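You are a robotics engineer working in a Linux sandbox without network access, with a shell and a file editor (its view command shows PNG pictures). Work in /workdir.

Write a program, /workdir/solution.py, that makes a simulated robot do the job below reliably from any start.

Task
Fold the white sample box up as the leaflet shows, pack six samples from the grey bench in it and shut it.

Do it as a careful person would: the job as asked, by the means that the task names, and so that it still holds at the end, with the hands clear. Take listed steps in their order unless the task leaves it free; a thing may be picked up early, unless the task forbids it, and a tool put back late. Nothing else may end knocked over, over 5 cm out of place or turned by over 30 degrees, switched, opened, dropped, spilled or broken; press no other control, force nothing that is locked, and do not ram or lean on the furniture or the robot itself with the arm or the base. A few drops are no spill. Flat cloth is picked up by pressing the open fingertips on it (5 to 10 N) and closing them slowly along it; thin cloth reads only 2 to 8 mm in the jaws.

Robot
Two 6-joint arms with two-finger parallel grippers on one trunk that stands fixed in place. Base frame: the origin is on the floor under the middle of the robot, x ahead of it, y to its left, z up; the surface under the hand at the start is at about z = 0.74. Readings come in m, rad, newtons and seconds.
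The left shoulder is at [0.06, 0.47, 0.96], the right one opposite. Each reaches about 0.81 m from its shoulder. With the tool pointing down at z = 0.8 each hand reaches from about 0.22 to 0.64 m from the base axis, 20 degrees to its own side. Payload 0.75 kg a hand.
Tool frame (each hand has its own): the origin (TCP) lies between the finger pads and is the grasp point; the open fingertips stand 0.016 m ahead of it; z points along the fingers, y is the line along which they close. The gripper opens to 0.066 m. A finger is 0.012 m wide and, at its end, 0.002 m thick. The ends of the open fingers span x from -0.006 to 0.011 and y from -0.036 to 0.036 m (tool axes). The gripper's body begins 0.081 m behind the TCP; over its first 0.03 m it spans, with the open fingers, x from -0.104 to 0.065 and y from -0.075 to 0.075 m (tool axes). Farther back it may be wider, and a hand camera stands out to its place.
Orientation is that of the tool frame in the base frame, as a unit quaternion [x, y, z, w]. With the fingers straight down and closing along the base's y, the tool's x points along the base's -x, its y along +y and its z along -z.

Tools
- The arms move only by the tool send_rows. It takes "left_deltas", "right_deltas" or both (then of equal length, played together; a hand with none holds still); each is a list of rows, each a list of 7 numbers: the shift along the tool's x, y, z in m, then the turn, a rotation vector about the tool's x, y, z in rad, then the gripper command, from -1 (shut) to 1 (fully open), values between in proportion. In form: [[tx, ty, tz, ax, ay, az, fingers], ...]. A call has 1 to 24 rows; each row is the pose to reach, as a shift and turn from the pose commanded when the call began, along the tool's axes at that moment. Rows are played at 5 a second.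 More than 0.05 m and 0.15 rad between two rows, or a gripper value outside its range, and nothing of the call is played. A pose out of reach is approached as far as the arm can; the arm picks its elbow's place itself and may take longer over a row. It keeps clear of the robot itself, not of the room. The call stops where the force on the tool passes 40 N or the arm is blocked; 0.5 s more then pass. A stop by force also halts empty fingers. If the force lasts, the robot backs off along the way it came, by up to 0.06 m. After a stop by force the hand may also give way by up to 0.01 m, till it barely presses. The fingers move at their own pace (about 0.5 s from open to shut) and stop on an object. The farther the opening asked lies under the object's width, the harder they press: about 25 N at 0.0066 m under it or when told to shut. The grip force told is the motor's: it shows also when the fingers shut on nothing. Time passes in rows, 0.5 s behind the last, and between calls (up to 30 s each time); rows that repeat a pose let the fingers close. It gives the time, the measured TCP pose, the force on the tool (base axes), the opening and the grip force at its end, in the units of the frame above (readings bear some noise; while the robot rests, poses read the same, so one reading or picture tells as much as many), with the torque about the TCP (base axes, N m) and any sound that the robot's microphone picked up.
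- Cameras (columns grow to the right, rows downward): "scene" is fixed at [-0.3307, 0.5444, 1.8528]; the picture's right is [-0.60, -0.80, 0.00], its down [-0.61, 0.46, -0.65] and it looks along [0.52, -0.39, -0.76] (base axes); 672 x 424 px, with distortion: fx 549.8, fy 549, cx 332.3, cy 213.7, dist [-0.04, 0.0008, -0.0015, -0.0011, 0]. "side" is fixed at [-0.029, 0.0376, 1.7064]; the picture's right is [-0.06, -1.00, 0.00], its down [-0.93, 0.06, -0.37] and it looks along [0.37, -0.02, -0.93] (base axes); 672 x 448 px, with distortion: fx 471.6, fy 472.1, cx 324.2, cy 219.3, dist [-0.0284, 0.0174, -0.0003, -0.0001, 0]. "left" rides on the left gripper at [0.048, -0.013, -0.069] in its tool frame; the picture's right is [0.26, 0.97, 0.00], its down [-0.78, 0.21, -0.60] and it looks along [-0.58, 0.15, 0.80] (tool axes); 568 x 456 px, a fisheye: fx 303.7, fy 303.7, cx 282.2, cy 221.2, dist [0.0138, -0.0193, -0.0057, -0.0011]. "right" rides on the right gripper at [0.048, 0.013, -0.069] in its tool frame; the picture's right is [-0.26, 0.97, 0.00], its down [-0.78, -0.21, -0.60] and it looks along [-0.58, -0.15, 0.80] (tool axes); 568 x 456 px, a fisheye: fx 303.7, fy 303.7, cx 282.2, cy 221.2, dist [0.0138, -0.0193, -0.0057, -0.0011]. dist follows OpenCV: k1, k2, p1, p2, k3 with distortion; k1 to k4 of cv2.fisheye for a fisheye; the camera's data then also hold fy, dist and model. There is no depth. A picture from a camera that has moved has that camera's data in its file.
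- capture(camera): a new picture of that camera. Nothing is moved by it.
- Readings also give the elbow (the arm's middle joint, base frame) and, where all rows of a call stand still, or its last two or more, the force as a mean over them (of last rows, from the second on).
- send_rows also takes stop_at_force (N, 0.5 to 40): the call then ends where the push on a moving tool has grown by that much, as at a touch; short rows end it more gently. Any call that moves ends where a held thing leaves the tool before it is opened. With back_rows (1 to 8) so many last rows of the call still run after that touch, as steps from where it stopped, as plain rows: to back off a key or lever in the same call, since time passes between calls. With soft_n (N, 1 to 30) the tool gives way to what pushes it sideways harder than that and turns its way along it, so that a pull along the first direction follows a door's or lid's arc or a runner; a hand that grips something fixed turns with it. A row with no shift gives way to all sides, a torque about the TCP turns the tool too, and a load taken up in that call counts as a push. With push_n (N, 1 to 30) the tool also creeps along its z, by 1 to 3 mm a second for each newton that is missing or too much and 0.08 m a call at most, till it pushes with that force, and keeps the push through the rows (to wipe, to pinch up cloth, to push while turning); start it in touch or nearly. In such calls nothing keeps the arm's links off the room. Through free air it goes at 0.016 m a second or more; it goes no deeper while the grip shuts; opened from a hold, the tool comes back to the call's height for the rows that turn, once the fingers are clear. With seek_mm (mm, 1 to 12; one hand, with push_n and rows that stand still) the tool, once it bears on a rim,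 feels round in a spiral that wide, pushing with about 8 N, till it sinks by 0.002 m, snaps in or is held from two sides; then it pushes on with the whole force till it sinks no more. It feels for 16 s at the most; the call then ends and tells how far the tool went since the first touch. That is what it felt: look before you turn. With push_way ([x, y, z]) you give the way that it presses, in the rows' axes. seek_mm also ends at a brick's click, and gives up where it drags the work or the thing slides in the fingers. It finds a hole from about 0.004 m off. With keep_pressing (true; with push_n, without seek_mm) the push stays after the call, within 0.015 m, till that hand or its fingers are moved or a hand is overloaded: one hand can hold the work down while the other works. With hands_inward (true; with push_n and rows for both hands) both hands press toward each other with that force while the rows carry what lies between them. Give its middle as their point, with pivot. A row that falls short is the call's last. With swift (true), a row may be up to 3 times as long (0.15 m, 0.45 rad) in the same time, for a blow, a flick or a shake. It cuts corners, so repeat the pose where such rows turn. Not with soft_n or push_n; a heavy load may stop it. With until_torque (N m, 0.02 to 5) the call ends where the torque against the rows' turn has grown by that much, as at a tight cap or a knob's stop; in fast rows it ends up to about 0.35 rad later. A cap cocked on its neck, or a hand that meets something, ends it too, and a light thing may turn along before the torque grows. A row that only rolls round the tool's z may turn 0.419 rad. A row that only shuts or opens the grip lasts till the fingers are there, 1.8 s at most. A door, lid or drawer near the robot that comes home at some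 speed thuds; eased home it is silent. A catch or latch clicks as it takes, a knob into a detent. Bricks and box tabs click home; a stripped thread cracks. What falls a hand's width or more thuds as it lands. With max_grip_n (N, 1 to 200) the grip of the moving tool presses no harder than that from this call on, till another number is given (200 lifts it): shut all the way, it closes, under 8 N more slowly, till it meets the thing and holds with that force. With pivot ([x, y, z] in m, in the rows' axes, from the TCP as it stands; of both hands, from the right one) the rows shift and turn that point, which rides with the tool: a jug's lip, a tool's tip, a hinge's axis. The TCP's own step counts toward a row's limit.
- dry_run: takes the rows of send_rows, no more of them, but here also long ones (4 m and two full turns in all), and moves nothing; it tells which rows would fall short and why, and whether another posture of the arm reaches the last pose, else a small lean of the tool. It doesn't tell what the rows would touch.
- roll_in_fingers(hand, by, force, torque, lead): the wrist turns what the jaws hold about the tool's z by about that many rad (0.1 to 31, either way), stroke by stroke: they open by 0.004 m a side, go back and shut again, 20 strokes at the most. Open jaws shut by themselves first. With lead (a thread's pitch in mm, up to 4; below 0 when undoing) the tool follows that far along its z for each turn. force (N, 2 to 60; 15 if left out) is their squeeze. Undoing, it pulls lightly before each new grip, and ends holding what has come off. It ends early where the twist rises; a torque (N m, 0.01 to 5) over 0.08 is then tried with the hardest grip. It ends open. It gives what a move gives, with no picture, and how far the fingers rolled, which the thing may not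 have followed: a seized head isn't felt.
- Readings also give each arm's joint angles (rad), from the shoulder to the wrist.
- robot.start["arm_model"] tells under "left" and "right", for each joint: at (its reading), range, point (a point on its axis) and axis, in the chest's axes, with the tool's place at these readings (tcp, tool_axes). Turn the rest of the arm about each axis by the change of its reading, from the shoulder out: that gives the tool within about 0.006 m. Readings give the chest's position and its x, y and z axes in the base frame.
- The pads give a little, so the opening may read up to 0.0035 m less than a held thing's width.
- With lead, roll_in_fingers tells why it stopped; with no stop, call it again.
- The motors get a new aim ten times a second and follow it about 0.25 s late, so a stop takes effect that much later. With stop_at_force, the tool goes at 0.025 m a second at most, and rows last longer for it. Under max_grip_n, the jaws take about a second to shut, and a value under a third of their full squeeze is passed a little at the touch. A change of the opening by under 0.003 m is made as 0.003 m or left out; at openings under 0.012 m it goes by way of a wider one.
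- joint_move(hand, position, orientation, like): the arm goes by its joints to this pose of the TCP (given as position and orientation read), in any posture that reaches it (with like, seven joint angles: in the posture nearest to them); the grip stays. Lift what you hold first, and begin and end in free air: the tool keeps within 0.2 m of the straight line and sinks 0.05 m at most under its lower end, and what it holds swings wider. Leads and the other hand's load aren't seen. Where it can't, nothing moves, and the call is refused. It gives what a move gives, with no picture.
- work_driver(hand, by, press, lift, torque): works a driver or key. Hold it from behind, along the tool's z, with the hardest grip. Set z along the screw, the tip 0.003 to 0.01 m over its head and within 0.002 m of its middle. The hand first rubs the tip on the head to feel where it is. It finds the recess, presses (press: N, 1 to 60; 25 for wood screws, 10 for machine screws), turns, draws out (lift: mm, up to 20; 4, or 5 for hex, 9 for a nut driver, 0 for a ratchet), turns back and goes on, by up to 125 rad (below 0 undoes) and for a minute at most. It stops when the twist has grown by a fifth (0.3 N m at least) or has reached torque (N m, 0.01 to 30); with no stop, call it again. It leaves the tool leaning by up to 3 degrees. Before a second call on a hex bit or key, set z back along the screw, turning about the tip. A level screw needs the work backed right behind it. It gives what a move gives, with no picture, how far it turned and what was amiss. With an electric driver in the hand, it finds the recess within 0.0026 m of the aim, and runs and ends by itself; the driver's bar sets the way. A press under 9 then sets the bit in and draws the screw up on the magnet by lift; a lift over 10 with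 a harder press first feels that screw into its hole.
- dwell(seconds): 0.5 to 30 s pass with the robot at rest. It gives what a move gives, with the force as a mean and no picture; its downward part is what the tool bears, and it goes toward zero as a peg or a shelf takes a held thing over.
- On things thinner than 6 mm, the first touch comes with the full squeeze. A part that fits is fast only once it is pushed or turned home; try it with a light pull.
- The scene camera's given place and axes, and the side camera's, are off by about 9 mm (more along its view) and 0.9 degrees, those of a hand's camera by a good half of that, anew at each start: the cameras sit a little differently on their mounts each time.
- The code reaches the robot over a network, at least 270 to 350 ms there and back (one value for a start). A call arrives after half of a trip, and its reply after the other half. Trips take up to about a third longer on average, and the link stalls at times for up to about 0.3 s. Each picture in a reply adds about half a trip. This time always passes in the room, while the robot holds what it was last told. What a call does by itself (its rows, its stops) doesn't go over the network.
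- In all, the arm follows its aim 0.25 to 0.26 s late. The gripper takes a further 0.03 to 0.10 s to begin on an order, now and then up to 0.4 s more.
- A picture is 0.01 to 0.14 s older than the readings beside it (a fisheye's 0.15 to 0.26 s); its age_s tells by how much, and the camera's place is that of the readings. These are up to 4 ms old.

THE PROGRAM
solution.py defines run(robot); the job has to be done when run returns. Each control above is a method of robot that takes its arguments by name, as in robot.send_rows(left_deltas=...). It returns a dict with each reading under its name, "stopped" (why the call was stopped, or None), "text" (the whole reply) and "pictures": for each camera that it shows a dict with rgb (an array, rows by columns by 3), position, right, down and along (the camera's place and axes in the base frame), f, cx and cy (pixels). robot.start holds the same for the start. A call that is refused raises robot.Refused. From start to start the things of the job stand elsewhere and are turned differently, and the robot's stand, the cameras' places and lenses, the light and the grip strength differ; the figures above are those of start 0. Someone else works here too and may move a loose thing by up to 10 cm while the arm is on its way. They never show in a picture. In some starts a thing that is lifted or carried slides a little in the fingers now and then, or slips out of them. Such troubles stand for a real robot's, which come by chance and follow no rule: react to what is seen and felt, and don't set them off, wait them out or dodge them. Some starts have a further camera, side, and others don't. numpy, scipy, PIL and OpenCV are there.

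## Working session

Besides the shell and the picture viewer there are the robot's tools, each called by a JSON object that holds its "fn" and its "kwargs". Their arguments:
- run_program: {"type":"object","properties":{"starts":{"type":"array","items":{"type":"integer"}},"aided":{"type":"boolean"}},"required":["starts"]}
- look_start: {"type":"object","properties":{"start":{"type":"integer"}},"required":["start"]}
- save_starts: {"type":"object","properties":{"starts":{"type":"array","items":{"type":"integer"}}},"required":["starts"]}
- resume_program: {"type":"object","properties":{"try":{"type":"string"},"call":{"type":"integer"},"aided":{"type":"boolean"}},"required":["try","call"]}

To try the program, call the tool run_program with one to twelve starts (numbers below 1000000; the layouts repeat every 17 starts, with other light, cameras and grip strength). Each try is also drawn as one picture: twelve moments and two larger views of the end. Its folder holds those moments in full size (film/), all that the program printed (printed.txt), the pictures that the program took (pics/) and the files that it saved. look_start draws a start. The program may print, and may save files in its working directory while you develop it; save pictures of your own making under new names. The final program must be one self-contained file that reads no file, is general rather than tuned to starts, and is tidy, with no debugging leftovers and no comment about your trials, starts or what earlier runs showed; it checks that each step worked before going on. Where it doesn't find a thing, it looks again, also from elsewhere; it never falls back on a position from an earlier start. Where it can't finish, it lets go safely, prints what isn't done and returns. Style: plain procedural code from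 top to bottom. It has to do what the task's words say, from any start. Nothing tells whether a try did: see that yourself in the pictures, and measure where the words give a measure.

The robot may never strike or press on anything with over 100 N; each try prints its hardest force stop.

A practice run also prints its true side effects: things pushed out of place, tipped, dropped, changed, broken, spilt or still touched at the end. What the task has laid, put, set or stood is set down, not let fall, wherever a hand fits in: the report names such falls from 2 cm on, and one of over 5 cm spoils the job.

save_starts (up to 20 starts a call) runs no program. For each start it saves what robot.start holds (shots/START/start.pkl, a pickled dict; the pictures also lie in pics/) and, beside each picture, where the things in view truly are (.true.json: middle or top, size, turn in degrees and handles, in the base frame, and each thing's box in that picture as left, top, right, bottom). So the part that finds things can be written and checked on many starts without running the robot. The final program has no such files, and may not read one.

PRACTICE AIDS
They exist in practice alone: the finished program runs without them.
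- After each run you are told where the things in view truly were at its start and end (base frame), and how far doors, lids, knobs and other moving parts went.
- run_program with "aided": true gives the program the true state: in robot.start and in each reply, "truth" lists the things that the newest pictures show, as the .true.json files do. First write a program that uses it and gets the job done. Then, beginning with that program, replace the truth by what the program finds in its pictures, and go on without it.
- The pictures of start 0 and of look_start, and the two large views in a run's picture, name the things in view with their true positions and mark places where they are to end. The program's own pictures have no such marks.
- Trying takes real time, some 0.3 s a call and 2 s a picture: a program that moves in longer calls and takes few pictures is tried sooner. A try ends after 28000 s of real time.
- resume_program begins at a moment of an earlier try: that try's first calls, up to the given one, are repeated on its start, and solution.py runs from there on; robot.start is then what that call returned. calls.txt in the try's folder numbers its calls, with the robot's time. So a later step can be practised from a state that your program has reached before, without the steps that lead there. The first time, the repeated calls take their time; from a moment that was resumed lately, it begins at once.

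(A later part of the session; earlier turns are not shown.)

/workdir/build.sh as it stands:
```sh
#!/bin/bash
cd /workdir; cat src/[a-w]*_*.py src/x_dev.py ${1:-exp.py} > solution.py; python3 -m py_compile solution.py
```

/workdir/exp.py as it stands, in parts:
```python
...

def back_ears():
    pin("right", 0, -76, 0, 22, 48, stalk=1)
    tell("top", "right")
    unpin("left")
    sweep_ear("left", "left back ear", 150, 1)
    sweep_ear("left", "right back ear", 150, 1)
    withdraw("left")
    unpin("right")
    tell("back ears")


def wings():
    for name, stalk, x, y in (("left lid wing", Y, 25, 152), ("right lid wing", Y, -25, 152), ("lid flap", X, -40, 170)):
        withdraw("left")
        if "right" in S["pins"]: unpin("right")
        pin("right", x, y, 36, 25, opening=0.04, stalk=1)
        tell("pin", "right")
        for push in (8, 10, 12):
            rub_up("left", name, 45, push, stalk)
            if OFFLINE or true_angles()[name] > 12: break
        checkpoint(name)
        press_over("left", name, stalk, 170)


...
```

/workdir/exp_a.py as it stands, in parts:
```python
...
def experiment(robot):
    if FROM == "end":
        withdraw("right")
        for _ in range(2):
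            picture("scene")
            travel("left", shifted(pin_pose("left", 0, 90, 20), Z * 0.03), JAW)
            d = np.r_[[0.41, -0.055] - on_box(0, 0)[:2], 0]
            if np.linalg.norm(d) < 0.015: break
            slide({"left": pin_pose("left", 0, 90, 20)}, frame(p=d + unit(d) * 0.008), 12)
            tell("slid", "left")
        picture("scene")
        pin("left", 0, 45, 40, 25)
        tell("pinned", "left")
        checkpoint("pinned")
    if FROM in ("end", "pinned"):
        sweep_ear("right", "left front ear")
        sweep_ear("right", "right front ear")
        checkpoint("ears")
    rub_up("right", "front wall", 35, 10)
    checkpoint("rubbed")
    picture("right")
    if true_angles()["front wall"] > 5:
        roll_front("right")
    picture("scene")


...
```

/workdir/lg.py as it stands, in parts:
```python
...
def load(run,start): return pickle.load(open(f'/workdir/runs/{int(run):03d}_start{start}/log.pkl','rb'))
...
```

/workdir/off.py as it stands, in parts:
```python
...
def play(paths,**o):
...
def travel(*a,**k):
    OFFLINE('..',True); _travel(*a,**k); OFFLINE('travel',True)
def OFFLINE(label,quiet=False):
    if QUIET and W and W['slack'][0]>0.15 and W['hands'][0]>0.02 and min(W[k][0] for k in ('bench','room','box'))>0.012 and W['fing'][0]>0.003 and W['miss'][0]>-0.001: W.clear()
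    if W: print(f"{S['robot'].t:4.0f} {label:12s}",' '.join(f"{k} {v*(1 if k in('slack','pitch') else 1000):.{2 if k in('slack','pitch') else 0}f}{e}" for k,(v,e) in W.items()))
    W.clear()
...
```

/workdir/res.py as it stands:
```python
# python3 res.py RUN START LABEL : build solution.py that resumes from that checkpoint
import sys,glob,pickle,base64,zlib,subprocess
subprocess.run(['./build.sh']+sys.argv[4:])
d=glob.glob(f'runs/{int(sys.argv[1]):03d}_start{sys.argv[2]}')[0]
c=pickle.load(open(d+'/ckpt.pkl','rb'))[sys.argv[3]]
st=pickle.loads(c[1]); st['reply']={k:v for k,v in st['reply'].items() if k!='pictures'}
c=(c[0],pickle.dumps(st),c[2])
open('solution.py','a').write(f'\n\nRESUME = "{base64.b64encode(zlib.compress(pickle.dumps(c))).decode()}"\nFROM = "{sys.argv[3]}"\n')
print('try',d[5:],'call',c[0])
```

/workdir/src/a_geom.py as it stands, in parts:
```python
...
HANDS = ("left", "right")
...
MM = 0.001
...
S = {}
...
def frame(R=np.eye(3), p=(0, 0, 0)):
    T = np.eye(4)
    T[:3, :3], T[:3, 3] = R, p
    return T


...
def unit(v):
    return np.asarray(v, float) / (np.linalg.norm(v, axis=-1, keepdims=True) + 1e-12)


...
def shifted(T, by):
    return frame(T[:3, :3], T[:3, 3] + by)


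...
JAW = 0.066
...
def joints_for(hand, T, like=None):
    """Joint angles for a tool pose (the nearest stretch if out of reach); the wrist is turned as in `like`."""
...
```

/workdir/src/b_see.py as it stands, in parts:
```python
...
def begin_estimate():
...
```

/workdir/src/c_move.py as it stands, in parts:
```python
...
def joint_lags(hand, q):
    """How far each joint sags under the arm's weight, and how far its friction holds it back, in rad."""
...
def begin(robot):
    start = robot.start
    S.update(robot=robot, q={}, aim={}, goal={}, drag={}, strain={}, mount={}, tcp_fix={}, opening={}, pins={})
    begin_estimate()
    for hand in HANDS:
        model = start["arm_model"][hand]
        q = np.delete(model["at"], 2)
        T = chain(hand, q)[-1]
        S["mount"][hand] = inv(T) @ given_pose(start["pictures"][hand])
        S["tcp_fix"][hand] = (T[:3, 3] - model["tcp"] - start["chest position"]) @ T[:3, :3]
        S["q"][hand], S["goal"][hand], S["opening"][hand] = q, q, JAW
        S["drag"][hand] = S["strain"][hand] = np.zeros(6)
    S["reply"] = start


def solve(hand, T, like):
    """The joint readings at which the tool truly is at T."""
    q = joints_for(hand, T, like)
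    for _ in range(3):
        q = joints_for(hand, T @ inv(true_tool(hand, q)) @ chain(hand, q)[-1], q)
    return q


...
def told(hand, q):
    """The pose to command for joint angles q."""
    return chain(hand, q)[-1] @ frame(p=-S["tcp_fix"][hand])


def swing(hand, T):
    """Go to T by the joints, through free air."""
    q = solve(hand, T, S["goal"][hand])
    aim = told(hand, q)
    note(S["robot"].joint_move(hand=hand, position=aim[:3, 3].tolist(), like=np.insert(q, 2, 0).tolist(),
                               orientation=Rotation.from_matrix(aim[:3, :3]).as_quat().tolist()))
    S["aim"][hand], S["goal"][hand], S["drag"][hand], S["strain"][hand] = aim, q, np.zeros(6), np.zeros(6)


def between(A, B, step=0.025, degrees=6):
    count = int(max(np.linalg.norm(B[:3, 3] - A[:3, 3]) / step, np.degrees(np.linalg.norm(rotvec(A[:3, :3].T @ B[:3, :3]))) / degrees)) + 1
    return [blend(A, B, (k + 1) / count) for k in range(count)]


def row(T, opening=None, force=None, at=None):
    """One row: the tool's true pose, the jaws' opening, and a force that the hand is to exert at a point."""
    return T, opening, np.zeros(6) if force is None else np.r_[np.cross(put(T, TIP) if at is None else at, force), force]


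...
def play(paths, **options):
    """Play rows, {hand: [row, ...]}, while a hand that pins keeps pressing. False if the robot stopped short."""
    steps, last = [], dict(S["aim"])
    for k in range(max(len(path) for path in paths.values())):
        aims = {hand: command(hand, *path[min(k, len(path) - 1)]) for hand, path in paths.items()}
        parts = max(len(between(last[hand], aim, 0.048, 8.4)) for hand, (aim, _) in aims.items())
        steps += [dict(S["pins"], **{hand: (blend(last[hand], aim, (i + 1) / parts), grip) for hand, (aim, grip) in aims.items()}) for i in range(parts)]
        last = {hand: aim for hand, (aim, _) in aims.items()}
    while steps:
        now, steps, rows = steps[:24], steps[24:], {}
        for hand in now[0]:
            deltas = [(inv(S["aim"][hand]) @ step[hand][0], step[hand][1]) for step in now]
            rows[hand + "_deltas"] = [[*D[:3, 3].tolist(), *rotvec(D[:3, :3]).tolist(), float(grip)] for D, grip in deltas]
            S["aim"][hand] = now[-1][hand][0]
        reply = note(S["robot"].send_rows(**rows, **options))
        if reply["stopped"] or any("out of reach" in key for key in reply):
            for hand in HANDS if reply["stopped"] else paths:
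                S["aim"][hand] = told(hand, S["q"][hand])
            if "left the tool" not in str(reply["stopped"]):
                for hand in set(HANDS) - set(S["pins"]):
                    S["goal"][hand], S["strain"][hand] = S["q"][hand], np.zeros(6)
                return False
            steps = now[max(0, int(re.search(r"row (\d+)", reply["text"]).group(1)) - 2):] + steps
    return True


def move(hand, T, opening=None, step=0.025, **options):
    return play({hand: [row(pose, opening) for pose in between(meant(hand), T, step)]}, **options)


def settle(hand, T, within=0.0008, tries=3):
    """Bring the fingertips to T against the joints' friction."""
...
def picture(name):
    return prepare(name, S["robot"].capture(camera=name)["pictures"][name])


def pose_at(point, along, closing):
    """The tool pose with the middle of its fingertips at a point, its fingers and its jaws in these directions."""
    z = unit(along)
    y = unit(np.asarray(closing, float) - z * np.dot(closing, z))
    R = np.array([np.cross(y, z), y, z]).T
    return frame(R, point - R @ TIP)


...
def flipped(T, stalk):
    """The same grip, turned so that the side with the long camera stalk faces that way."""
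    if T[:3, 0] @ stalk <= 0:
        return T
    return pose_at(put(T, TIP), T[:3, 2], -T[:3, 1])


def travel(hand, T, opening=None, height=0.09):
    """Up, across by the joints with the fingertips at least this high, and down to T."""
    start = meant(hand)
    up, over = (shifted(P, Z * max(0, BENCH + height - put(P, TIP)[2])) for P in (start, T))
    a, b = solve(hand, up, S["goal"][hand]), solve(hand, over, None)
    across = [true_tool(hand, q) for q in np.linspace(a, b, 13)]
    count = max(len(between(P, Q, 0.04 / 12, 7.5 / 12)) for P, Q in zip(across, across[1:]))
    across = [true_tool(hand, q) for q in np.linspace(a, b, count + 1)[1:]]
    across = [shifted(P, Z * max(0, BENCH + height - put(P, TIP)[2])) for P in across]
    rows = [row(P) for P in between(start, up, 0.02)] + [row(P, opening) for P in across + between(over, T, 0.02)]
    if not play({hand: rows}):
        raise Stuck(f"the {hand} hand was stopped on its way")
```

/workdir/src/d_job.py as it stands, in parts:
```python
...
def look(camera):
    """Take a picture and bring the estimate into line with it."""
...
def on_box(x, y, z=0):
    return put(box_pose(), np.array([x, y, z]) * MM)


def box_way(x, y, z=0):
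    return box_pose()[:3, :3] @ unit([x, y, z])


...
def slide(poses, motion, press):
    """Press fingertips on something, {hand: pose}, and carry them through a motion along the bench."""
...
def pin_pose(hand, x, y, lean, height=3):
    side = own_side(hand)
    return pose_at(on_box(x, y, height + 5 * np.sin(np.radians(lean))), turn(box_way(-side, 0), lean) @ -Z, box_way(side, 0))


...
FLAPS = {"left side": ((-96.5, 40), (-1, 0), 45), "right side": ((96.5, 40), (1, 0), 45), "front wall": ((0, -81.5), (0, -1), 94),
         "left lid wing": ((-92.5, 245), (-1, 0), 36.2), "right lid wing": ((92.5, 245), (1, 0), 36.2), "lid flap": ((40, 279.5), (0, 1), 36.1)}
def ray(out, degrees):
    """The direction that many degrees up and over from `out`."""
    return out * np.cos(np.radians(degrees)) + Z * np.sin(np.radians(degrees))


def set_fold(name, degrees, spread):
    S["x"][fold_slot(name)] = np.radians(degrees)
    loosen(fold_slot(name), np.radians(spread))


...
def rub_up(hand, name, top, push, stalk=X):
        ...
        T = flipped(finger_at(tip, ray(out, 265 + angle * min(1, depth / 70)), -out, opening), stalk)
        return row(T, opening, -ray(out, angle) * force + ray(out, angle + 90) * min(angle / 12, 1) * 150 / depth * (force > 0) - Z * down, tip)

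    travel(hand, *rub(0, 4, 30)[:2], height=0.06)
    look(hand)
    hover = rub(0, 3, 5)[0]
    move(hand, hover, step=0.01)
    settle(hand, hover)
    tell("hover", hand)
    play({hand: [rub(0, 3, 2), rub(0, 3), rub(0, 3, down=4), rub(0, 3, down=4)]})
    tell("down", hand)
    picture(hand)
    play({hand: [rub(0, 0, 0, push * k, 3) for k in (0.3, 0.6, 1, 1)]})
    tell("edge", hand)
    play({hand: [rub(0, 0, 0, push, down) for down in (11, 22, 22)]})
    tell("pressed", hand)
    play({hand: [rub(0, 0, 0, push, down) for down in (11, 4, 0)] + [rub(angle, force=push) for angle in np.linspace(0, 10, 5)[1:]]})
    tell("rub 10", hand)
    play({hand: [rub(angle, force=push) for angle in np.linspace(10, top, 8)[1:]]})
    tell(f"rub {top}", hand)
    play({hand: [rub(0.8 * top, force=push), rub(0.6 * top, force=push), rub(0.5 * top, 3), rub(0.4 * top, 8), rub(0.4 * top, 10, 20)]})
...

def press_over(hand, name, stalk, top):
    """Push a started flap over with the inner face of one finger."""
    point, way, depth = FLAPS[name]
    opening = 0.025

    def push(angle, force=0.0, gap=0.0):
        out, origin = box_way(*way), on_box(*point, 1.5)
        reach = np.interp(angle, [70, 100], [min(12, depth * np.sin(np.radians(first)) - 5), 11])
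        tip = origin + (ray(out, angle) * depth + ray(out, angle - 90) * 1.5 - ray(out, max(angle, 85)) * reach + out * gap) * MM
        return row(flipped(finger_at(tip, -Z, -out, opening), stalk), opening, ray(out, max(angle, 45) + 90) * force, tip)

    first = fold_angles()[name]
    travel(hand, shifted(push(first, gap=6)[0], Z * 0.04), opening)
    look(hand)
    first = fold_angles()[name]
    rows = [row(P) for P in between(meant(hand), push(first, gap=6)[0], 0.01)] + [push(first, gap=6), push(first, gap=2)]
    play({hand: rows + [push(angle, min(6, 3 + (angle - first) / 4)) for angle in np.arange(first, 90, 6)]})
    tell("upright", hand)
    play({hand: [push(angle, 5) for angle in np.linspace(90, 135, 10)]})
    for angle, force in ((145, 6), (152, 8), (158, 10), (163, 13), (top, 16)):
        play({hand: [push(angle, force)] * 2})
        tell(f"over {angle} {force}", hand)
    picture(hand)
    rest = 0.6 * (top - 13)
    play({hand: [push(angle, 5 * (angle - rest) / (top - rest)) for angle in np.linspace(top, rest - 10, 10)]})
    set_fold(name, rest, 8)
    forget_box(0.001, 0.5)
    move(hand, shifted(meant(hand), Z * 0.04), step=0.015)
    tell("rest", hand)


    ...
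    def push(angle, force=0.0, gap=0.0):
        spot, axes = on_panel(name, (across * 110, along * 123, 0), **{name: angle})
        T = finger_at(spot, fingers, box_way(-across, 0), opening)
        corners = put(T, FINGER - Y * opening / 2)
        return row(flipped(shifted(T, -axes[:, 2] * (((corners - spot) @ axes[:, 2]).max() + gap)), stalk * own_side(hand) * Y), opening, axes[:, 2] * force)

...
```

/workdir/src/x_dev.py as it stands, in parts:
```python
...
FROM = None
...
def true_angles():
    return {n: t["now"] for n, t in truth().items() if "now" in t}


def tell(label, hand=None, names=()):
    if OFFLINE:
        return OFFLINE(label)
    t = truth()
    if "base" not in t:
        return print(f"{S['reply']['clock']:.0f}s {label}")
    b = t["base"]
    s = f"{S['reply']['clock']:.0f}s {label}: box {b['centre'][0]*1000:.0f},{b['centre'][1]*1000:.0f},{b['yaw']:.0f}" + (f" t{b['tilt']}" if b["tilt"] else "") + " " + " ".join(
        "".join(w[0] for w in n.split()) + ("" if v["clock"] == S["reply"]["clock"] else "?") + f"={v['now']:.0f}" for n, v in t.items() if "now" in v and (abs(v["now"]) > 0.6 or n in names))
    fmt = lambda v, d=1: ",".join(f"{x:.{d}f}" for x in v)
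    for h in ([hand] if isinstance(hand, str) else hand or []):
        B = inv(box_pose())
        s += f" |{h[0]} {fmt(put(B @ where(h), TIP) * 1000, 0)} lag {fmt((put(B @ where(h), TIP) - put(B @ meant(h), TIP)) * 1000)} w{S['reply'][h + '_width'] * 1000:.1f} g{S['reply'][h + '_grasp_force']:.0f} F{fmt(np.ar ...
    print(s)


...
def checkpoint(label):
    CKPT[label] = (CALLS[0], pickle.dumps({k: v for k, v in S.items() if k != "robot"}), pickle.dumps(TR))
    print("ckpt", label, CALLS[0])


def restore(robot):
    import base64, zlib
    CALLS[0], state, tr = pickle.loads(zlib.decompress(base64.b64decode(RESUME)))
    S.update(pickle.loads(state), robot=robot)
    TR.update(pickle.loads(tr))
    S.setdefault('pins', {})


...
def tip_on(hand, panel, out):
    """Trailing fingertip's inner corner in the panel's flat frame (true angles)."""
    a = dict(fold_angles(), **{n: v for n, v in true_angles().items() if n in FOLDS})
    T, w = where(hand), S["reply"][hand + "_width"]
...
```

```bash
cd /workdir; python3 - <<'E'
s=open('exp.py').read()
s=s.replace('''    back_ears()
    picture("scene")
    checkpoint("back")
''','''    if FROM == "end":
        for name in ("front wall", "wall top", "inner wall", "left side", "right side", "left front ear", "right front ear"):
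            set_fold(name, 90, 2)
        back_ears()
        picture("scene")
        checkpoint("back")
        T = flipped(pin_pose("right", 0, 40, 12), -Y)
        travel("right", shifted(T, Z * 0.03), JAW)
        d = np.r_[[0.41, -0.11] - on_box(0, 0)[:2], 0]
        slide({"right": T}, frame(p=d + unit(d) * 0.012), 12)
        picture("scene"); tell("slid")
        checkpoint("slid")
    wings()
    picture("scene")
''')
open('exp.py','w').write(s)
E
python3 res.py 41 7 end
```

```text
try 041_start7 call 211
```

{"fn": "resume_program", "kwargs": {"try": "041_start7", "call": 211, "aided": true}}

```text
start 7: the program ran to its end; ended at 814 s after 186 calls; force stops 0; side effects: sample box lid is still touched; picture: runs/042_start7/film.png
truly, at the start (base frame, m): white sample box middle [0.389, 0.145, 0.741], turned 8.0 degrees; sample middle [0.488, -0.149, 0.749], turned -88.0 degrees; white sample box inside top [0.389, 0.146, 0.743], turned 8.0 degrees; sample middle [0.519, -0.224, 0.749], turned -82.0 degrees; sample middle [0.422, -0.239, 0.749], turned -78.0 degrees; sample middle [0.321, -0.248, 0.749], turned -67.0 degrees; sample middle [0.405, -0.112, 0.749], turned -96.0 degrees; sample middle [0.318, -0.102, 0.749], turned -119.0 degrees; white sample box front wall middle [0.403, 0.041, 0.741], turned to -0.0 degrees (shut 90.0, open 0.0); white sample box left front ear middle [0.285, 0.023, 0.741], turned to -0.0 degrees (shut 90.0, open 0.0); white sample box wall top middle [0.406, 0.016, 0.741], turned to -0.0 degrees (shut 90.0, open 0.0); white sample box inner wall middle [0.41, -0.01, 0.741], turned to 0.0 degrees (shut 90.0, open 0.0); white sample box left side middle [0.271, 0.129, 0.741], turned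 to 0.0 degrees (shut 90.0, open 0.0); white sample box right front ear middle [0.521, 0.054, 0.741], turned to -0.0 degrees (shut 90.0, open 0.0); white sample box back wall middle [0.375, 0.248, 0.741], turned to -0.0 degrees (shut 90.0, open 0.0); white sample box right side middle [0.507, 0.16, 0.741], turned to 0.0 degrees (shut 90.0, open 0.0)
truly, at the end (base frame, m): white sample box middle [0.41, -0.102, 0.742], turned 3.0 degrees; sample middle [0.591, -0.37, 0.749], turned -179.0 degrees; white sample box inside top [0.41, -0.1, 0.743], turned 3.0 degrees; sample middle [0.511, -0.37, 0.749], turned 179.0 degrees; sample middle [0.43, -0.371, 0.749], turned -177.0 degrees; sample middle [0.349, -0.372, 0.749], turned -178.0 degrees; sample middle [0.59, -0.294, 0.749], turned 179.0 degrees; sample middle [0.509, -0.294, 0.749], turned -179.0 degrees; white sample box lid middle [0.401, 0.101, 0.741], turned to 0.0 degrees (shut 90.0, open 0.0); white sample box back wall middle [0.406, 0.002, 0.741], turned to -0.0 degrees (shut 90.0, open 0.0); white sample box left back ear middle [0.335, -0.02, 0.764], turned to 74.1 degrees (shut 90.0, open 0.0); white sample box left lid wing middle [0.292, 0.099, 0.742], turned to 0.1 degrees (shut 90.0, open 0.0); white sample box lid flap middle [0.397, 0.195, 0.742], turned to 0.0 degrees (shut 90.0, open 0.0); white sample box right back ear middle [0.478, -0.015, 0.764], turned to 77.2 degrees (shut 90.0, open 0.0); white sample box right lid wing middle [0.51, 0.109, 0.742], turned to 0.1 degrees (shut 90.0, open 0.0); white sample box left side middle [0.314, -0.107, 0.764], turned to 90.7 degrees (shut 90.0, open 0.0)
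truly, parts that move: white sample box front wall turns from 90 (shut) to 0 (open) degrees: -0 at the start, -0 to 90.6 on the way, 89.4 at the end; white sample box left front ear turns from 90 (shut) to 0 (open) degrees: -0 at the start, -0 to 90 on the way, 89.6 at the end; white sample box wall top turns from 90 (shut) to 0 (open) degrees: -0 at the start, -0 to 98.4 on the way, 85.3 at the end; white sample box inner wall turns from 90 (shut) to 0 (open) degrees: 0 at the start, 0 to 113.2 on the way, 93.8 at the end; white sample box left side turns from 90 (shut) to 0 (open) degrees: 0 at the start, 0 to 90.7 on the way, 90.7 at the end; white sample box right front ear turns from 90 (shut) to 0 (open) degrees: -0 at the start, -0 to 90 on the way, 89.6 at the end; white sample box back wall turns from 90 (shut) to 0 (open) degrees: -0 at the start, -0.2 to 1 on the way, -0 at the end; white sample box right side turns from 90 (shut) to 0 (open) degrees: 0 at the start, 0 to 90.2 on the way, 89.2 at the end
77 rfe?=90 |l 32,256,7 lag -8.2,-27.9,4.0 w64.2 g0 F5,-3,15
769s rub 10: box 410,-102,3 ls=91 fw?=89 lfe?=90 lbe=74 wt?=85 iw?=94 rs?=89 rbe=77 rfe?=90 |l 36,250,24 lag -4.1,-33.8,17.7 w64.4 g0 F-7,7,2
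771s rub 45: box 410,-102,3 ls=91 fw?=89 lfe?=90 lbe=74 wt?=85 iw?=94 rs?=89 rbe=77 rfe?=90 |l 29,243,25 lag -11.1,-32.4,8.9 w64.4 g0 F-8,9,2
773s rest: box 410,-102,3 ls=91 fw?=89 lfe?=90 lbe=74 wt?=85 iw?=94 rs?=89 rbe=77 rfe?=90 |l 43,288,38 lag 3.3,-4.4,9.0 w64.4 g0 F8,-8,-5
779s hover: box 410,-102,3 ls=91 fw?=89 lfe?=90 lbe=74 wt?=85 iw?=94 rs?=89 rbe=77 rfe?=90 |l 40,286,8 lag -0.1,-0.3,-0.3 w64.4 g0 F1,0,3
781s down: box 410,-102,3 ls=91 fw?=89 lfe?=90 lbe=74 wt?=85 iw?=94 rs?=89 rbe=77 rfe?=90 |l 41,283,7 lag 1.4,-3.5,4.6 w64.4 g0 F2,-1,2
783s edge: box 410,-102,3 ls=91 fw?=89 lfe?=90 lbe=74 wt?=85 iw?=94 rs?=89 rbe=77 rfe?=90 |l 32,249,15 lag -7.8,-35.2,12.6 w64.4 g0 F1,0,-5
785s pressed: box 410,-102,3 ls=91 fw?=89 lfe?=90 lbe=74 wt?=85 iw?=94 rs?=89 rbe=77 rfe?=90 |l 29,251,7 lag -11.3,-32.9,4.3 w64.2 g0 F4,-1,15
787s rub 10: box 410,-102,3 ls=91 fw?=89 lfe?=90 lbe=74 wt?=85 iw?=94 rs?=89 rbe=77 rfe?=90 |l 33,245,25 lag -6.6,-38.6,19.0 w64.4 g0 F-7,7,2
789s rub 45: box 410,-102,3 ls=91 fw?=89 lfe?=90 lbe=74 wt?=85 iw?=94 rs?=89 rbe=77 rfe?=90 |l 27,240,23 lag -13.0,-35.8,7.2 w64.4 g0 F-8,10,3
791s rest: box 410,-102,3 ls=91 fw?=89 lfe?=90 lbe=74 wt?=85 iw?=94 rs?=89 rbe=77 rfe?=90 |l 44,289,38 lag 4.0,-3.6,8.9 w64.4 g0 F8,-7,-4
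ckpt lid flap 384
799s upright: box 410,-102,3 ls=91 fw?=89 lfe?=90 lbe=74 wt?=85 iw?=94 rs?=89 rbe=77 rfe?=90 |l 38,252,49 lag -2.1,-19.7,13.8 w25.3 g0 F-8,8,2
804s over 145 6: box 410,-102,3 ls=91 fw?=89 lfe?=90 lbe=74 wt?=85 iw?=94 rs?=89 rbe=77 rfe?=90 |l 38,236,24 lag -2.0,-10.9,7.0 w25.3 g0 F-7,8,2
805s over 152 8: box 410,-102,3 ls=91 fw?=89 lfe?=90 lbe=74 wt?=85 iw?=94 rs?=89 rbe=77 rfe?=90 |l 38,234,20 lag -2.4,-11.4,5.4 w25.3 g0 F-6,6,2
806s over 158 10: box 410,-102,3 ls=91 fw?=89 lfe?=90 lbe=74 wt?=85 iw?=94 rs?=89 rbe=77 rfe?=90 |l 37,234,15 lag -2.8,-10.2,2.8 w25.3 g0 F-6,7,2
807s over 163 13: box 410,-102,3 ls=91 fw?=89 lfe?=90 lbe=74 wt?=85 iw?=94 rs?=89 rbe=77 rfe?=90 |l 36,234,9 lag -4.1,-9.0,-1.0 w25.3 g0 F-8,8,2
808s over 170 16: box 410,-102,3 ls=91 fw?=89 lfe?=90 lbe=74 wt?=85 iw?=94 rs?=89 rbe=77 rfe?=90 |l 35,236,3 lag -5.1,-6.2,-4.4 w25.3 g0 F-2,-1,3
813s rest: box 410,-102,3 ls=91 fw?=89 lfe?=90 lbe=74 wt?=85 iw?=94 rs?=89 rbe=77 rfe?=90 |l 43,269,84 lag 3.0,-3.1,9.3 w25.3 g0 F0,1,-4
ckpt end 397
```

```bash
cd /workdir; cat runs/042_start7/printed.txt | sed -E 's/ (ls|rs|fw|lfe|rfe|lbe|rbe|wt|iw)\?=-?[0-9]+//g' | awk 'NR<=13' ; echo; cat runs/042_start7/printed.txt | sed -E 's/ (ls|rs|fw|lfe|rfe|lbe|rbe|wt|iw)\??=-?[0-9]+//g; s/box [-0-9,]+//' | awk 'NR>13 && NR<=38'
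```

```text
   ## heard: click, click
494s top: box 418,-46,3 ls=90 fw=89 lfe=90 wt=82 iw=97 rs=90 rfe=90 |r 1,-77,49 lag 0.5,-1.0,0.6 w59.8 g0 F6,4,15
509s left back ear 60: box 416,-47,3 fw=89 lfe=90 lbe=66 wt=84 iw=95 |l -35,100,26 lag 2.0,-6.7,11.4 w50.6 g0 F-8,7,2
512s left back ear 150: box 416,-47,3 ls=90 fw=89 lfe=90 lbe=142 wt=84 iw=95 rs=90 |l -35,42,27 lag 0.9,-5.4,12.3 w50.4 g0 F-6,10,2
515s rest: box 416,-47,3 ls=90 fw=89 lfe=90 lbe=74 wt=84 iw=95 |l -27,91,65 lag 3.2,-4.7,10.1 w50.4 g0 F1,-1,-5
   look left err 1,-0,-0.5 lbe82/74
522s right back ear 60: box 416,-48,3 fw=89 lbe=74 wt=85 iw=94 rbe=59 rfe=90 |l 41,103,26 lag 3.8,-4.0,11.4 w50.6 g1 F11,-7,-4
526s right back ear 150: box 416,-48,3 fw=89 lbe=74 wt=85 iw=94 rs=89 rbe=149 rfe=90 |l 46,46,30 lag 10.3,-1.2,14.9 w50.4 g0 F-10,11,2
528s rest: box 416,-48,3 ls=90 fw=89 lbe=74 wt=85 iw=94 rbe=77 rfe=90 |l 32,91,66 lag 1.5,-4.6,11.5 w50.4 g0 F1,-2,-5
534s back ears: box 416,-48,3 ls=90 fw=89 lbe=74 wt=85 iw=94 rs=89 rbe=77 rfe=90
ckpt back 229
542s slid: box 411,-101,3 ls=90 fw=89 lbe=74 wt=85 iw=94 rs=89 rbe=77
ckpt slid 232

550s pin:  |r 24,151,6 lag -1.4,-0.5,-0.0 w39.6 g0 F-0,3,20
560s hover:  |l -98,244,13 lag 2.2,-1.4,4.9 w64.4 g0 F-0,-1,1
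561s down:  |l -97,244,6 lag 2.5,-1.4,3.5 w64.4 g0 F-1,1,3
563s edge:  |l -78,246,10 lag 19.1,0.5,7.0 w64.4 g0 F-2,1,-3
565s pressed:  |l -78,248,6 lag 18.7,3.3,3.3 w64.2 g0 F-1,1,13
567s rub 10:  |l -73,243,19 lag 23.5,-2.5,13.0 w64.4 g0 F-5,6,2
569s rub 45:  |l -63,247,24 lag 25.9,1.9,8.3 w64.4 g0 F-7,6,2
571s rest:  |l -101,242,36 lag 4.6,-3.4,7.5 w64.4 g0 F6,-6,-3
579s hover:  |l -97,240,14 lag 3.2,-4.6,6.5 w64.4 g0 F4,-6,-5
580s down:  |l -97,242,8 lag 3.2,-3.2,5.4 w64.4 g0 F0,-0,3
583s edge:  |l -73,247,11 lag 23.7,1.7,8.1 w64.4 g0 F-1,0,-4
584s pressed:  |l -74,250,6 lag 22.9,4.5,3.4 w64.2 g0 F2,-4,12
586s rub 10:  |l -68,244,20 lag 28.1,-0.9,13.9 w64.4 g0 F-5,7,2
589s rub 45:  |l -61,249,23 lag 28.1,4.4,6.5 w64.4 g0 F-8,5,3
590s rest:  |l -102,240,36 lag 3.8,-4.5,7.3 w64.4 g0 F7,-6,-4
597s hover:  |l -100,245,7 lag -0.3,0.0,-0.7 w64.4 g0 F-4,7,3
598s down:  |l -97,243,7 lag 2.6,-2.4,4.2 w64.4 g0 F0,1,3
601s edge:  |l -67,246,14 lag 29.4,0.7,11.5 w64.4 g0 F0,-3,-5
602s pressed:  |l -70,250,7 lag 26.6,4.9,3.6 w64.4 g0 F3,-3,12
604s rub 10:  |l -63,244,21 lag 33.5,-1.0,14.8 w64.4 g0 F-6,6,2
606s rub 45:  |l -56,251,22 lag 32.7,5.5,6.0 w64.4 g0 F-7,6,2
608s rest:  |l -101,241,37 lag 4.3,-3.7,7.6 w64.4 g0 F5,-6,-4
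ckpt left lid wing 274
617s upright:  |l -68,243,47 lag 17.0,-1.8,11.9 w25.3 g0 F-6,5,2
621s over 145 6:  |l -52,245,24 lag 8.4,-0.2,6.6 w25.3 g0 F-6,6,3
```

```bash
cd /workdir
cat > tmp/r.py <<'E'
import glob,pickle,sys
exec(''.join(open(f).read() for f in sorted(glob.glob('src/[a-x]*_*.py'))))
begin_estimate()
for run,sel in ((40,slice(-3,None)),(41,slice(0,None)),(42,slice(0,26,2))):
    L=[e for e in pickle.load(open(glob.glob(f'runs/{run:03d}_*')[0]+'/log.pkl','rb')) if 'r' in e]
    st=pickle.loads(pickle.load(open(glob.glob(f'runs/{run:03d}_*')[0]+'/ckpt.pkl','rb'))['end'][1])
    for e in L[sel]:
        s=f"{run} {e['r']['clock']:.0f} {'STOP' if e['r']['stopped'] else '    '}"
        for h in HANDS:
            qa=joints_for(h,e['aim'][h]@frame(p=st['tcp_fix'][h]),e['q'][h]); sag,fr=joint_lags(h,e['q'][h])
            s+=f" {h[0]} res {np.round((e['q'][h]-qa-sag)*1000).astype(int)} sag {np.round(sag[1:3]*1000).astype(int)} Fz {e['r'][h+'_force'][2]:.0f}"
        print(s)
E
python3 tmp/r.py
```

```text
40 484      l res [  1 -72 -38  35   8  15] sag [21  8] Fz 29 r res [ -9  -1 -12 -16  12   6] sag [21  9] Fz 4
40 485      l res [  1 -72 -39  34  10  15] sag [21  8] Fz 30 r res [  6 -12  -9   8  -2   3] sag [21  8] Fz 2
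40 487      l res [  1 -72 -39  34  10  14] sag [21  8] Fz 29 r res [ 2 16  5 -3  1  0] sag [21  9] Fz -5
41 472 STOP l res [  2 -71 -40  34  12  18] sag [21  8] Fz 2 r res [-23 -17  -5  -8  19  -4] sag [22  9] Fz 0
41 474      l res [  2 -72 -39  31   8  19] sag [21  8] Fz 22 r res [-22 -16  -6  -8  16  -5] sag [22  9] Fz 1
41 475      l res [  0 -75 -35  33   7  13] sag [21  8] Fz 25 r res [-22   1  -6  -9  -1   0] sag [22  9] Fz -4
41 477      l res [  0 -74 -36  29   8  16] sag [21  8] Fz 24 r res [-22   5  -6 -16   4  -1] sag [22  9] Fz -9
41 478      l res [  1 -74 -35  31   8  15] sag [21  8] Fz 22 r res [-18   9 -10 -17   3   1] sag [21  8] Fz -10
41 479      l res [  1 -74 -35  31   7  15] sag [21  8] Fz 23 r res [-15  12 -17 -17   8  -1] sag [21  8] Fz -11
41 480      l res [  1 -73 -37  30   9  15] sag [21  8] Fz 22 r res [-12   9 -12 -16   1  -2] sag [21  8] Fz -11
41 482      l res [  2 -74 -36  30   8  15] sag [21  8] Fz 22 r res [ -8  10 -16 -22   4   4] sag [20  8] Fz -11
41 483      l res [  4 -74 -36  32   7  15] sag [21  8] Fz 23 r res [-22 -27  18  -1   1  -7] sag [21  8] Fz -2
41 485      l res [  4 -74 -35  33   6  14] sag [21  8] Fz 22 r res [ 6 -8 -1  5 -3 -3] sag [21  9] Fz -5
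41 486      l res [  4 -74 -35  33   6  14] sag [21  8] Fz 22 r res [ 4 -7  8  2 -8 -6] sag [21  9] Fz -4
42 491      l res [  3 -74 -35  33   7  13] sag [21  8] Fz 22 r res [ -7 -31 -17   2   2 -11] sag [20  9] Fz 2
42 496      l res [  4  -4 -11   6  -9  -9] sag [21  8] Fz -6 r res [ -5 -59 -24   8 -15  -4] sag [20  8] Fz 16
42 504      l res [ -7 -30  -8  -6 -10   8] sag [17  8] Fz 3 r res [ -5 -58 -27   7  -7  -3] sag [20  8] Fz 16
42 512      l res [ -9 -33   7   0 -10  -4] sag [21  8] Fz 2 r res [ -5 -58 -26   7  -5  -4] sag [20  8] Fz 16
42 517      l res [ -2 -40   2   4 -12   3] sag [24 10] Fz 4 r res [ -5 -59 -25   7  -6  -4] sag [20  8] Fz 16
42 526      l res [ -9 -35  11   5 -11  -5] sag [23  9] Fz 2 r res [ -5 -58 -27   7  -3  -5] sag [20  8] Fz 16
42 532      l res [  1 -18   4  10 -16   6] sag [11 10] Fz 2 r res [ -5 -58 -26   7  -4  -4] sag [20  8] Fz 17
42 537      l res [ -1 -19   7   9 -14   1] sag [11 10] Fz 1 r res [ -4 -41  -4   1  -2   0] sag [22  9] Fz 3
42 544      l res [ -1 -20   8   9 -13   1] sag [11 10] Fz 1 r res [ -5  -5  -2   3  -3 -10] sag [20  8] Fz -4
42 550      l res [ -1 -22  10   9 -13   2] sag [11 10] Fz 0 r res [  6 -77 -45  45 -15   9] sag [23  9] Fz 20
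42 556      l res [  5 -27 -10  -3  -6   1] sag [16  6] Fz 3 r res [  7 -77 -43  48 -17   2] sag [23  9] Fz 21
42 558      l res [  6  -2 -12  -7  -4  11] sag [16  6] Fz -5 r res [  6 -76 -45  47 -14   3] sag [23  9] Fz 22
42 561      l res [  2 -24 -10  -4  -1   7] sag [16  6] Fz 3 r res [  7 -76 -46  44 -14   4] sag [23  9] Fz 21
```

```bash
cd /workdir; python3 - <<'E'
s=open('/workdir/src/c_move.py').read()
s=s.replace('''                S["aim"][hand] = told(hand, S["q"][hand])
''','''                S["aim"][hand] = told(hand, S["q"][hand] - joint_lags(hand, S["q"][hand])[0])
                S["adrift"].add(hand)
''')
s=s.replace("pins={})","pins={}, adrift=set(HANDS))")
s=s.replace('''    """Go to T by the joints, through free air."""
    q = solve(hand, T, S["goal"][hand])
    aim = told(hand, q)
''','''    """Go to T by the joints, through free air. After this the commanded pose is known exactly."""
    q = solve(hand, T, S["goal"][hand])
    aim = told(hand, q - joint_lags(hand, q)[0])
    S["adrift"].discard(hand)
''')
s=s.replace('''    rows = [row(P) for P in between(start, up, 0.02)] + [row(P, opening) for P in across + between(over, T, 0.02)]
    if not play({hand: rows}):
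''','''    rows = [row(P) for P in between(start, up, 0.02)]
    if hand in S["adrift"] and play({hand: rows}):
        swing(hand, up)
        rows = []
    if not play({hand: rows + [row(P, opening) for P in across + between(over, T, 0.02)]}):
''')
open('/workdir/src/c_move.py','w').write(s)
s=open('/workdir/src/x_dev.py').read()
s=s.replace("    S.setdefault('pins', {})","    S.setdefault('pins', {}); S.setdefault('adrift', set(HANDS))")
s=s.replace('''for n, v in t.items() if "now" in v and (abs(v["now"]) > 0.6 or n in names))''','''for n, v in t.items() if "now" in v and (abs(v["now"] - SHOWN.get(n, 0)) > 1.4 or n in names) and not SHOWN.update({n: v["now"]}))''').replace("TR = {}\n","TR = {}\nSHOWN = {}\n")
open('/workdir/src/x_dev.py','w').write(s)
s=open('/workdir/src/d_job.py').read()
s=s.replace('''    tell("hover", hand)\n''','').replace('''    tell("down", hand)\n    picture(hand)\n''','')
s=s.replace('''    for angle, force in ((145, 6), (152, 8), (158, 10), (163, 13), (top, 16)):
        play({hand: [push(angle, force)] * 2})
        tell(f"over {angle} {force}", hand)
    picture(hand)
''','''    play({hand: [push(angle, np.interp(angle, [135, top], [5, press])) for angle in [*np.linspace(141, top, 6), top, top]]})
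    tell(f"over {top}", hand)
''').replace("def press_over(hand, name, stalk, top):","def press_over(hand, name, stalk, top, press):")
open('/workdir/src/d_job.py','w').write(s)
s=open('exp.py').read()
s=s.replace('''        checkpoint(name)
        press_over("left", name, stalk, 170)''','''        checkpoint(name)
        if OFFLINE or true_angles()[name] > 12:
            press_over("left", name, stalk, 165, 6)''').replace("(8, 10, 12)","(8, 11)")
open('exp.py','w').write(s)
E
python3 off.py; python3 res.py 42 7 slid
```

```text
  72 travel       slack 0.14l2 pitch 0.74l miss -0l bench 113l room 48l hands 77 box 97l fing 40l
  81 right back ear 60 slack 0.08l2 pitch 0.77l miss -0l bench 68l room 23l hands 94 box 53l fing 4l
 214 pressed      slack 0.12l2 pitch 1.30l miss -0l bench 76l room 44l hands 76 box 74l fing 25l
 218 rub 10       slack 0.15l2 pitch 1.16l miss -0l bench 76l room 44l hands 72 box 74l fing 25l
try 042_start7 call 232
```

{"fn": "resume_program", "kwargs": {"try": "042_start7", "call": 232, "aided": true}}

```text
start 7: the program ran to its end; ended at 683 s after 80 calls; force stops 0; side effects: sample box lid is still touched; picture: runs/043_start7/film.png
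truly, at the start (base frame, m): white sample box middle [0.389, 0.145, 0.741], turned 8.0 degrees; sample middle [0.488, -0.149, 0.749], turned -88.0 degrees; white sample box inside top [0.389, 0.146, 0.743], turned 8.0 degrees; sample middle [0.519, -0.224, 0.749], turned -82.0 degrees; sample middle [0.422, -0.239, 0.749], turned -78.0 degrees; sample middle [0.321, -0.248, 0.749], turned -67.0 degrees; sample middle [0.405, -0.112, 0.749], turned -96.0 degrees; sample middle [0.318, -0.102, 0.749], turned -119.0 degrees; white sample box front wall middle [0.403, 0.041, 0.741], turned to -0.0 degrees (shut 90.0, open 0.0); white sample box left front ear middle [0.285, 0.023, 0.741], turned to -0.0 degrees (shut 90.0, open 0.0); white sample box wall top middle [0.406, 0.016, 0.741], turned to -0.0 degrees (shut 90.0, open 0.0); white sample box inner wall middle [0.41, -0.01, 0.741], turned to 0.0 degrees (shut 90.0, open 0.0); white sample box left side middle [0.271, 0.129, 0.741], turned to 0.0 degrees (shut 90.0, open 0.0); white sample box right front ear middle [0.521, 0.054, 0.741], turned to -0.0 degrees (shut 90.0, open 0.0); white sample box back wall middle [0.375, 0.248, 0.741], turned to -0.0 degrees (shut 90.0, open 0.0); white sample box right side middle [0.507, 0.16, 0.741], turned to 0.0 degrees (shut 90.0, open 0.0)
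truly, at the end (base frame, m): white sample box middle [0.411, -0.101, 0.742], turned 4.0 degrees; sample middle [0.591, -0.37, 0.749], turned -179.0 degrees; white sample box inside top [0.411, -0.1, 0.743], turned 4.0 degrees; sample middle [0.511, -0.37, 0.749], turned 179.0 degrees; sample middle [0.43, -0.371, 0.749], turned -177.0 degrees; sample middle [0.349, -0.372, 0.749], turned -178.0 degrees; sample middle [0.59, -0.294, 0.749], turned 179.0 degrees; sample middle [0.509, -0.294, 0.749], turned -179.0 degrees; white sample box lid flap middle [0.393, 0.196, 0.741], turned to 0.0 degrees (shut 90.0, open 0.0); white sample box lid middle [0.399, 0.102, 0.741], turned to 0.1 degrees (shut 90.0, open 0.0); white sample box back wall middle [0.405, 0.003, 0.741], turned to -0.1 degrees (shut 90.0, open 0.0); white sample box left back ear middle [0.334, -0.021, 0.764], turned to 74.1 degrees (shut 90.0, open 0.0); white sample box left lid wing middle [0.289, 0.098, 0.742], turned to 0.3 degrees (shut 90.0, open 0.0); white sample box right lid wing middle [0.507, 0.111, 0.742], turned to 0.1 degrees (shut 90.0, open 0.0); white sample box right back ear middle [0.478, -0.013, 0.764], turned to 77.2 degrees (shut 90.0, open 0.0); white sample box left side middle [0.315, -0.107, 0.764], turned to 90.7 degrees (shut 90.0, open 0.0)
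truly, parts that move: white sample box front wall turns from 90 (shut) to 0 (open) degrees: -0 at the start, -0 to 89.6 on the way, 89.4 at the end; white sample box left front ear turns from 90 (shut) to 0 (open) degrees: -0 at the start, -0 to -0 on the way, -0 at the end; white sample box wall top turns from 90 (shut) to 0 (open) degrees: -0 at the start, -0 to 85.3 on the way, 85.3 at the end; white sample box inner wall turns from 90 (shut) to 0 (open) degrees: 0 at the start, 0 to 103.3 on the way, 93.8 at the end; white sample box left side turns from 90 (shut) to 0 (open) degrees: 0 at the start, 0 to 90.7 on the way, 90.7 at the end; white sample box right front ear turns from 90 (shut) to 0 (open) degrees: -0 at the start, -0 to 89.6 on the way, 89.6 at the end; white sample box back wall turns from 90 (shut) to 0 (open) degrees: -0 at the start, -0.3 to 0.2 on the way, -0.1 at the end; white sample box right side turns from 90 (shut) to 0 (open) degrees: 0 at the start, 0 to 90.1 on the way, 88.9 at the end
7,2 lag 3.2,2.0,-0.6 w65.3 g3 F-7,-0,28
567s rub 10: box 411,-101,2 llw=9 |l -93,247,5 lag 3.0,1.7,-1.1 w65.5 g4 F-13,9,-0
569s rub 45: box 411,-101,2 llw=0 |l -67,252,15 lag 21.7,6.7,-1.4 w64.4 g0 F-6,7,2
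571s rest: box 411,-101,2  |l -105,246,29 lag 0.7,0.7,-0.4 w64.4 g0 F5,-7,-4
580s edge: box 410,-102,2  |l -93,245,3 lag 3.8,0.2,-0.1 w66.0 g5 F-9,1,-1
581s pressed: box 410,-102,2  |l -93,246,2 lag 4.1,0.9,-0.5 w65.8 g4 F-8,-3,24
583s rub 10: box 410,-102,2 llw=9 |l -91,246,6 lag 5.5,0.7,-0.6 w65.8 g5 F-16,9,1
586s rub 45: box 409,-103,1 llw=0 |l -62,254,14 lag 26.9,9.0,-1.8 w64.4 g0 F-7,5,2
588s rest: box 409,-103,1  |l -104,247,27 lag 1.4,2.0,-1.5 w64.4 g0 F6,-5,-4
ckpt left lid wing 259
600s pin: box 409,-103,1 lbe=82 |r -28,152,6 lag -2.5,0.2,0.1 w40.0 g0 F0,2,27
612s edge: box 409,-103,1  |l 97,247,2 lag 0.1,1.6,-0.7 w66.0 g5 F21,-7,4
614s pressed: box 409,-103,1  |l 97,247,2 lag -0.0,1.8,-0.5 w66.0 g5 F8,1,21
616s rub 10: box 411,-101,2 rlw=7 |l 93,250,5 lag -3.2,4.7,-1.3 w65.5 g4 F20,-8,-6
618s rub 45: box 412,-101,3 rlw=0 |l 71,236,11 lag -18.1,-9.0,-4.7 w64.2 g0 F8,-6,-0
620s rest: box 412,-101,3  |l 105,245,26 lag -0.5,-0.0,-3.3 w64.4 g0 F-1,0,-5
631s edge: box 412,-100,3  |l 97,247,3 lag -0.3,2.1,-0.3 w66.0 g6 F23,-7,5
632s pressed: box 412,-100,3  |l 97,247,3 lag -0.3,2.4,-0.3 w66.0 g5 F28,-12,21
635s rub 10: box 414,-98,5 lbe=80 rlw=4 |l 93,251,3 lag -3.8,6.4,-3.1 w66.0 g5 F21,-6,-6
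637s rub 45: box 416,-97,6 rlw=0 |l 70,241,11 lag -18.8,-3.8,-4.9 w63.9 g0 F8,-4,4
639s rest: box 416,-97,6  |l 104,246,28 lag -1.9,0.7,-0.9 w64.4 g0 F-1,-1,-5
ckpt right lid wing 288
651s pin: box 416,-96,6 lbe=74 |r -42,170,6 lag -1.9,0.4,0.1 w39.8 g0 F-3,0,27
659s edge: box 416,-97,6  |l 40,282,3 lag 0.3,-2.2,0.2 w65.5 g4 F-1,11,-1
661s pressed: box 416,-97,6  |l 40,282,3 lag 0.2,-1.9,-0.2 w65.3 g3 F-1,9,23
663s rub 10: box 415,-98,5 lf=11 |l 42,279,7 lag 1.9,-3.8,0.9 w65.3 g4 F-8,15,2
665s rub 45: box 415,-98,5 lf=0 |l 29,254,16 lag -10.9,-21.6,-0.5 w64.4 g0 F-7,10,2
667s rest: box 415,-98,5  |l 39,291,27 lag -1.4,-0.9,-1.8 w64.4 g0 F7,-6,-4
674s edge: box 414,-99,5  |l 40,281,3 lag 0.1,-2.5,0.2 w66.0 g5 F-2,13,-2
676s pressed: box 414,-99,5  |l 41,281,3 lag 0.6,-2.4,0.1 w66.0 g5 F1,12,26
678s rub 10: box 412,-101,4 lf=12 |l 44,278,8 lag 3.5,-5.3,2.1 w66.0 g5 F-7,18,0
680s rub 45: box 411,-101,4 lf=0 |l 25,247,14 lag -15.1,-28.8,-2.3 w64.4 g0 F-7,10,3
682s rest: box 411,-101,4  |l 40,292,28 lag -0.3,-0.5,-0.6 w64.4 g0 F7,-8,-2
ckpt lid flap 311
ckpt end 312
```

```bash
cd /workdir
cat > exp.py <<'E'


CHEAT = True


def trial(hand, name, stalk, lean, press, push, top=30, follow=0):
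    point, way, depth = FLAPS[name]

    def rub(angle, gap=0.0, lift=0.0, force=0.0, down=0.0):
        out = box_way(*way)
        tip = on_box(*point, 1.5 + lift + 1.5 * np.sin(np.radians(abs(lean)))) + (ray(out, angle) * depth + ray(out, angle - 90) * 1.5 + out * (gap + 1.5)) * MM
        T = flipped(pose_at(tip, ray(out, 270 - lean + follow * angle), -out), stalk)
        return row(T, 0, -ray(out, angle) * force + ray(out, angle + 90) * min(angle / 12, 1) * 130 / depth * (force > 0) - Z * down, tip)

    def say(l):
        p, z = tip_on(hand, name, box_way(*way)); a = true_angles()
        return f" | {l}: {abs(p[0]) - 128.7:.1f},{p[2]:.1f} z{z:.1f} a{a[name]:.1f} F{np.round(S['reply'][hand + '_force'])}"
    travel(hand, *rub(0, 4, 30)[:2], height=0.04)
    look(hand)
    hover = rub(0, 3, 5)[0]
    move(hand, hover, step=0.01)
    settle(hand, hover)
    play({hand: [rub(0, 3, 2), rub(0, 3), rub(0, 3, down=4), rub(0, 3, down=4)]})
    play({hand: [rub(0, 0, 0, push * k, 3) for k in (0.3, 0.6, 1, 1)]})
    play({hand: [rub(0, 0, 0, push, press * k) for k in (0.5, 1, 1)]}); s = say("pr")
    play({hand: [rub(0, 0, 0, push, press * k) for k in (0.5, 0.2, 0)] + [rub(a, force=push) for a in (3, 6, 9)]}); s += say(9)
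    play({hand: [rub(a, force=push) for a in np.linspace(9, top, 5)[1:]]}); s += say(top)
    play({hand: [rub(top, force=push / 2), rub(top / 2, 3), rub(top / 3, 8), rub(top / 3, 10, 20)]})
    print("lean", lean, "press", press, "push", push, s)
    return true_angles()[name] > 3


def flatten(hand, name):
    point, way, depth = FLAPS[name]
    out = box_way(*way)
    at = lambda r, z: flipped(pose_at(on_box(*point, z) + out * r * MM, -Z, out), Y)
    play({hand: [row(at(30, 40)), row(at(26, 30)), row(at(28, 20)), row(at(30, 10)), row(at(30, 3), force=-8 * Z), row(at(30, 3), force=-8 * Z), row(at(30, 10)), row(at(35, 30))]})
    print("   flattened to", true_angles()[name])


def experiment(robot):
    for lean, press, push in ((0, 22, 7), (0, 22, 11), (12, 22, 7), (12, 22, 11), (-8, 22, 7), (0, 22, 4)):
        if trial("left", "left lid wing", Y, lean, press, push):
            flatten("left", "left lid wing")
E
python3 res.py 43 7 "left lid wing"
```

```text
try 043_start7 call 259
```

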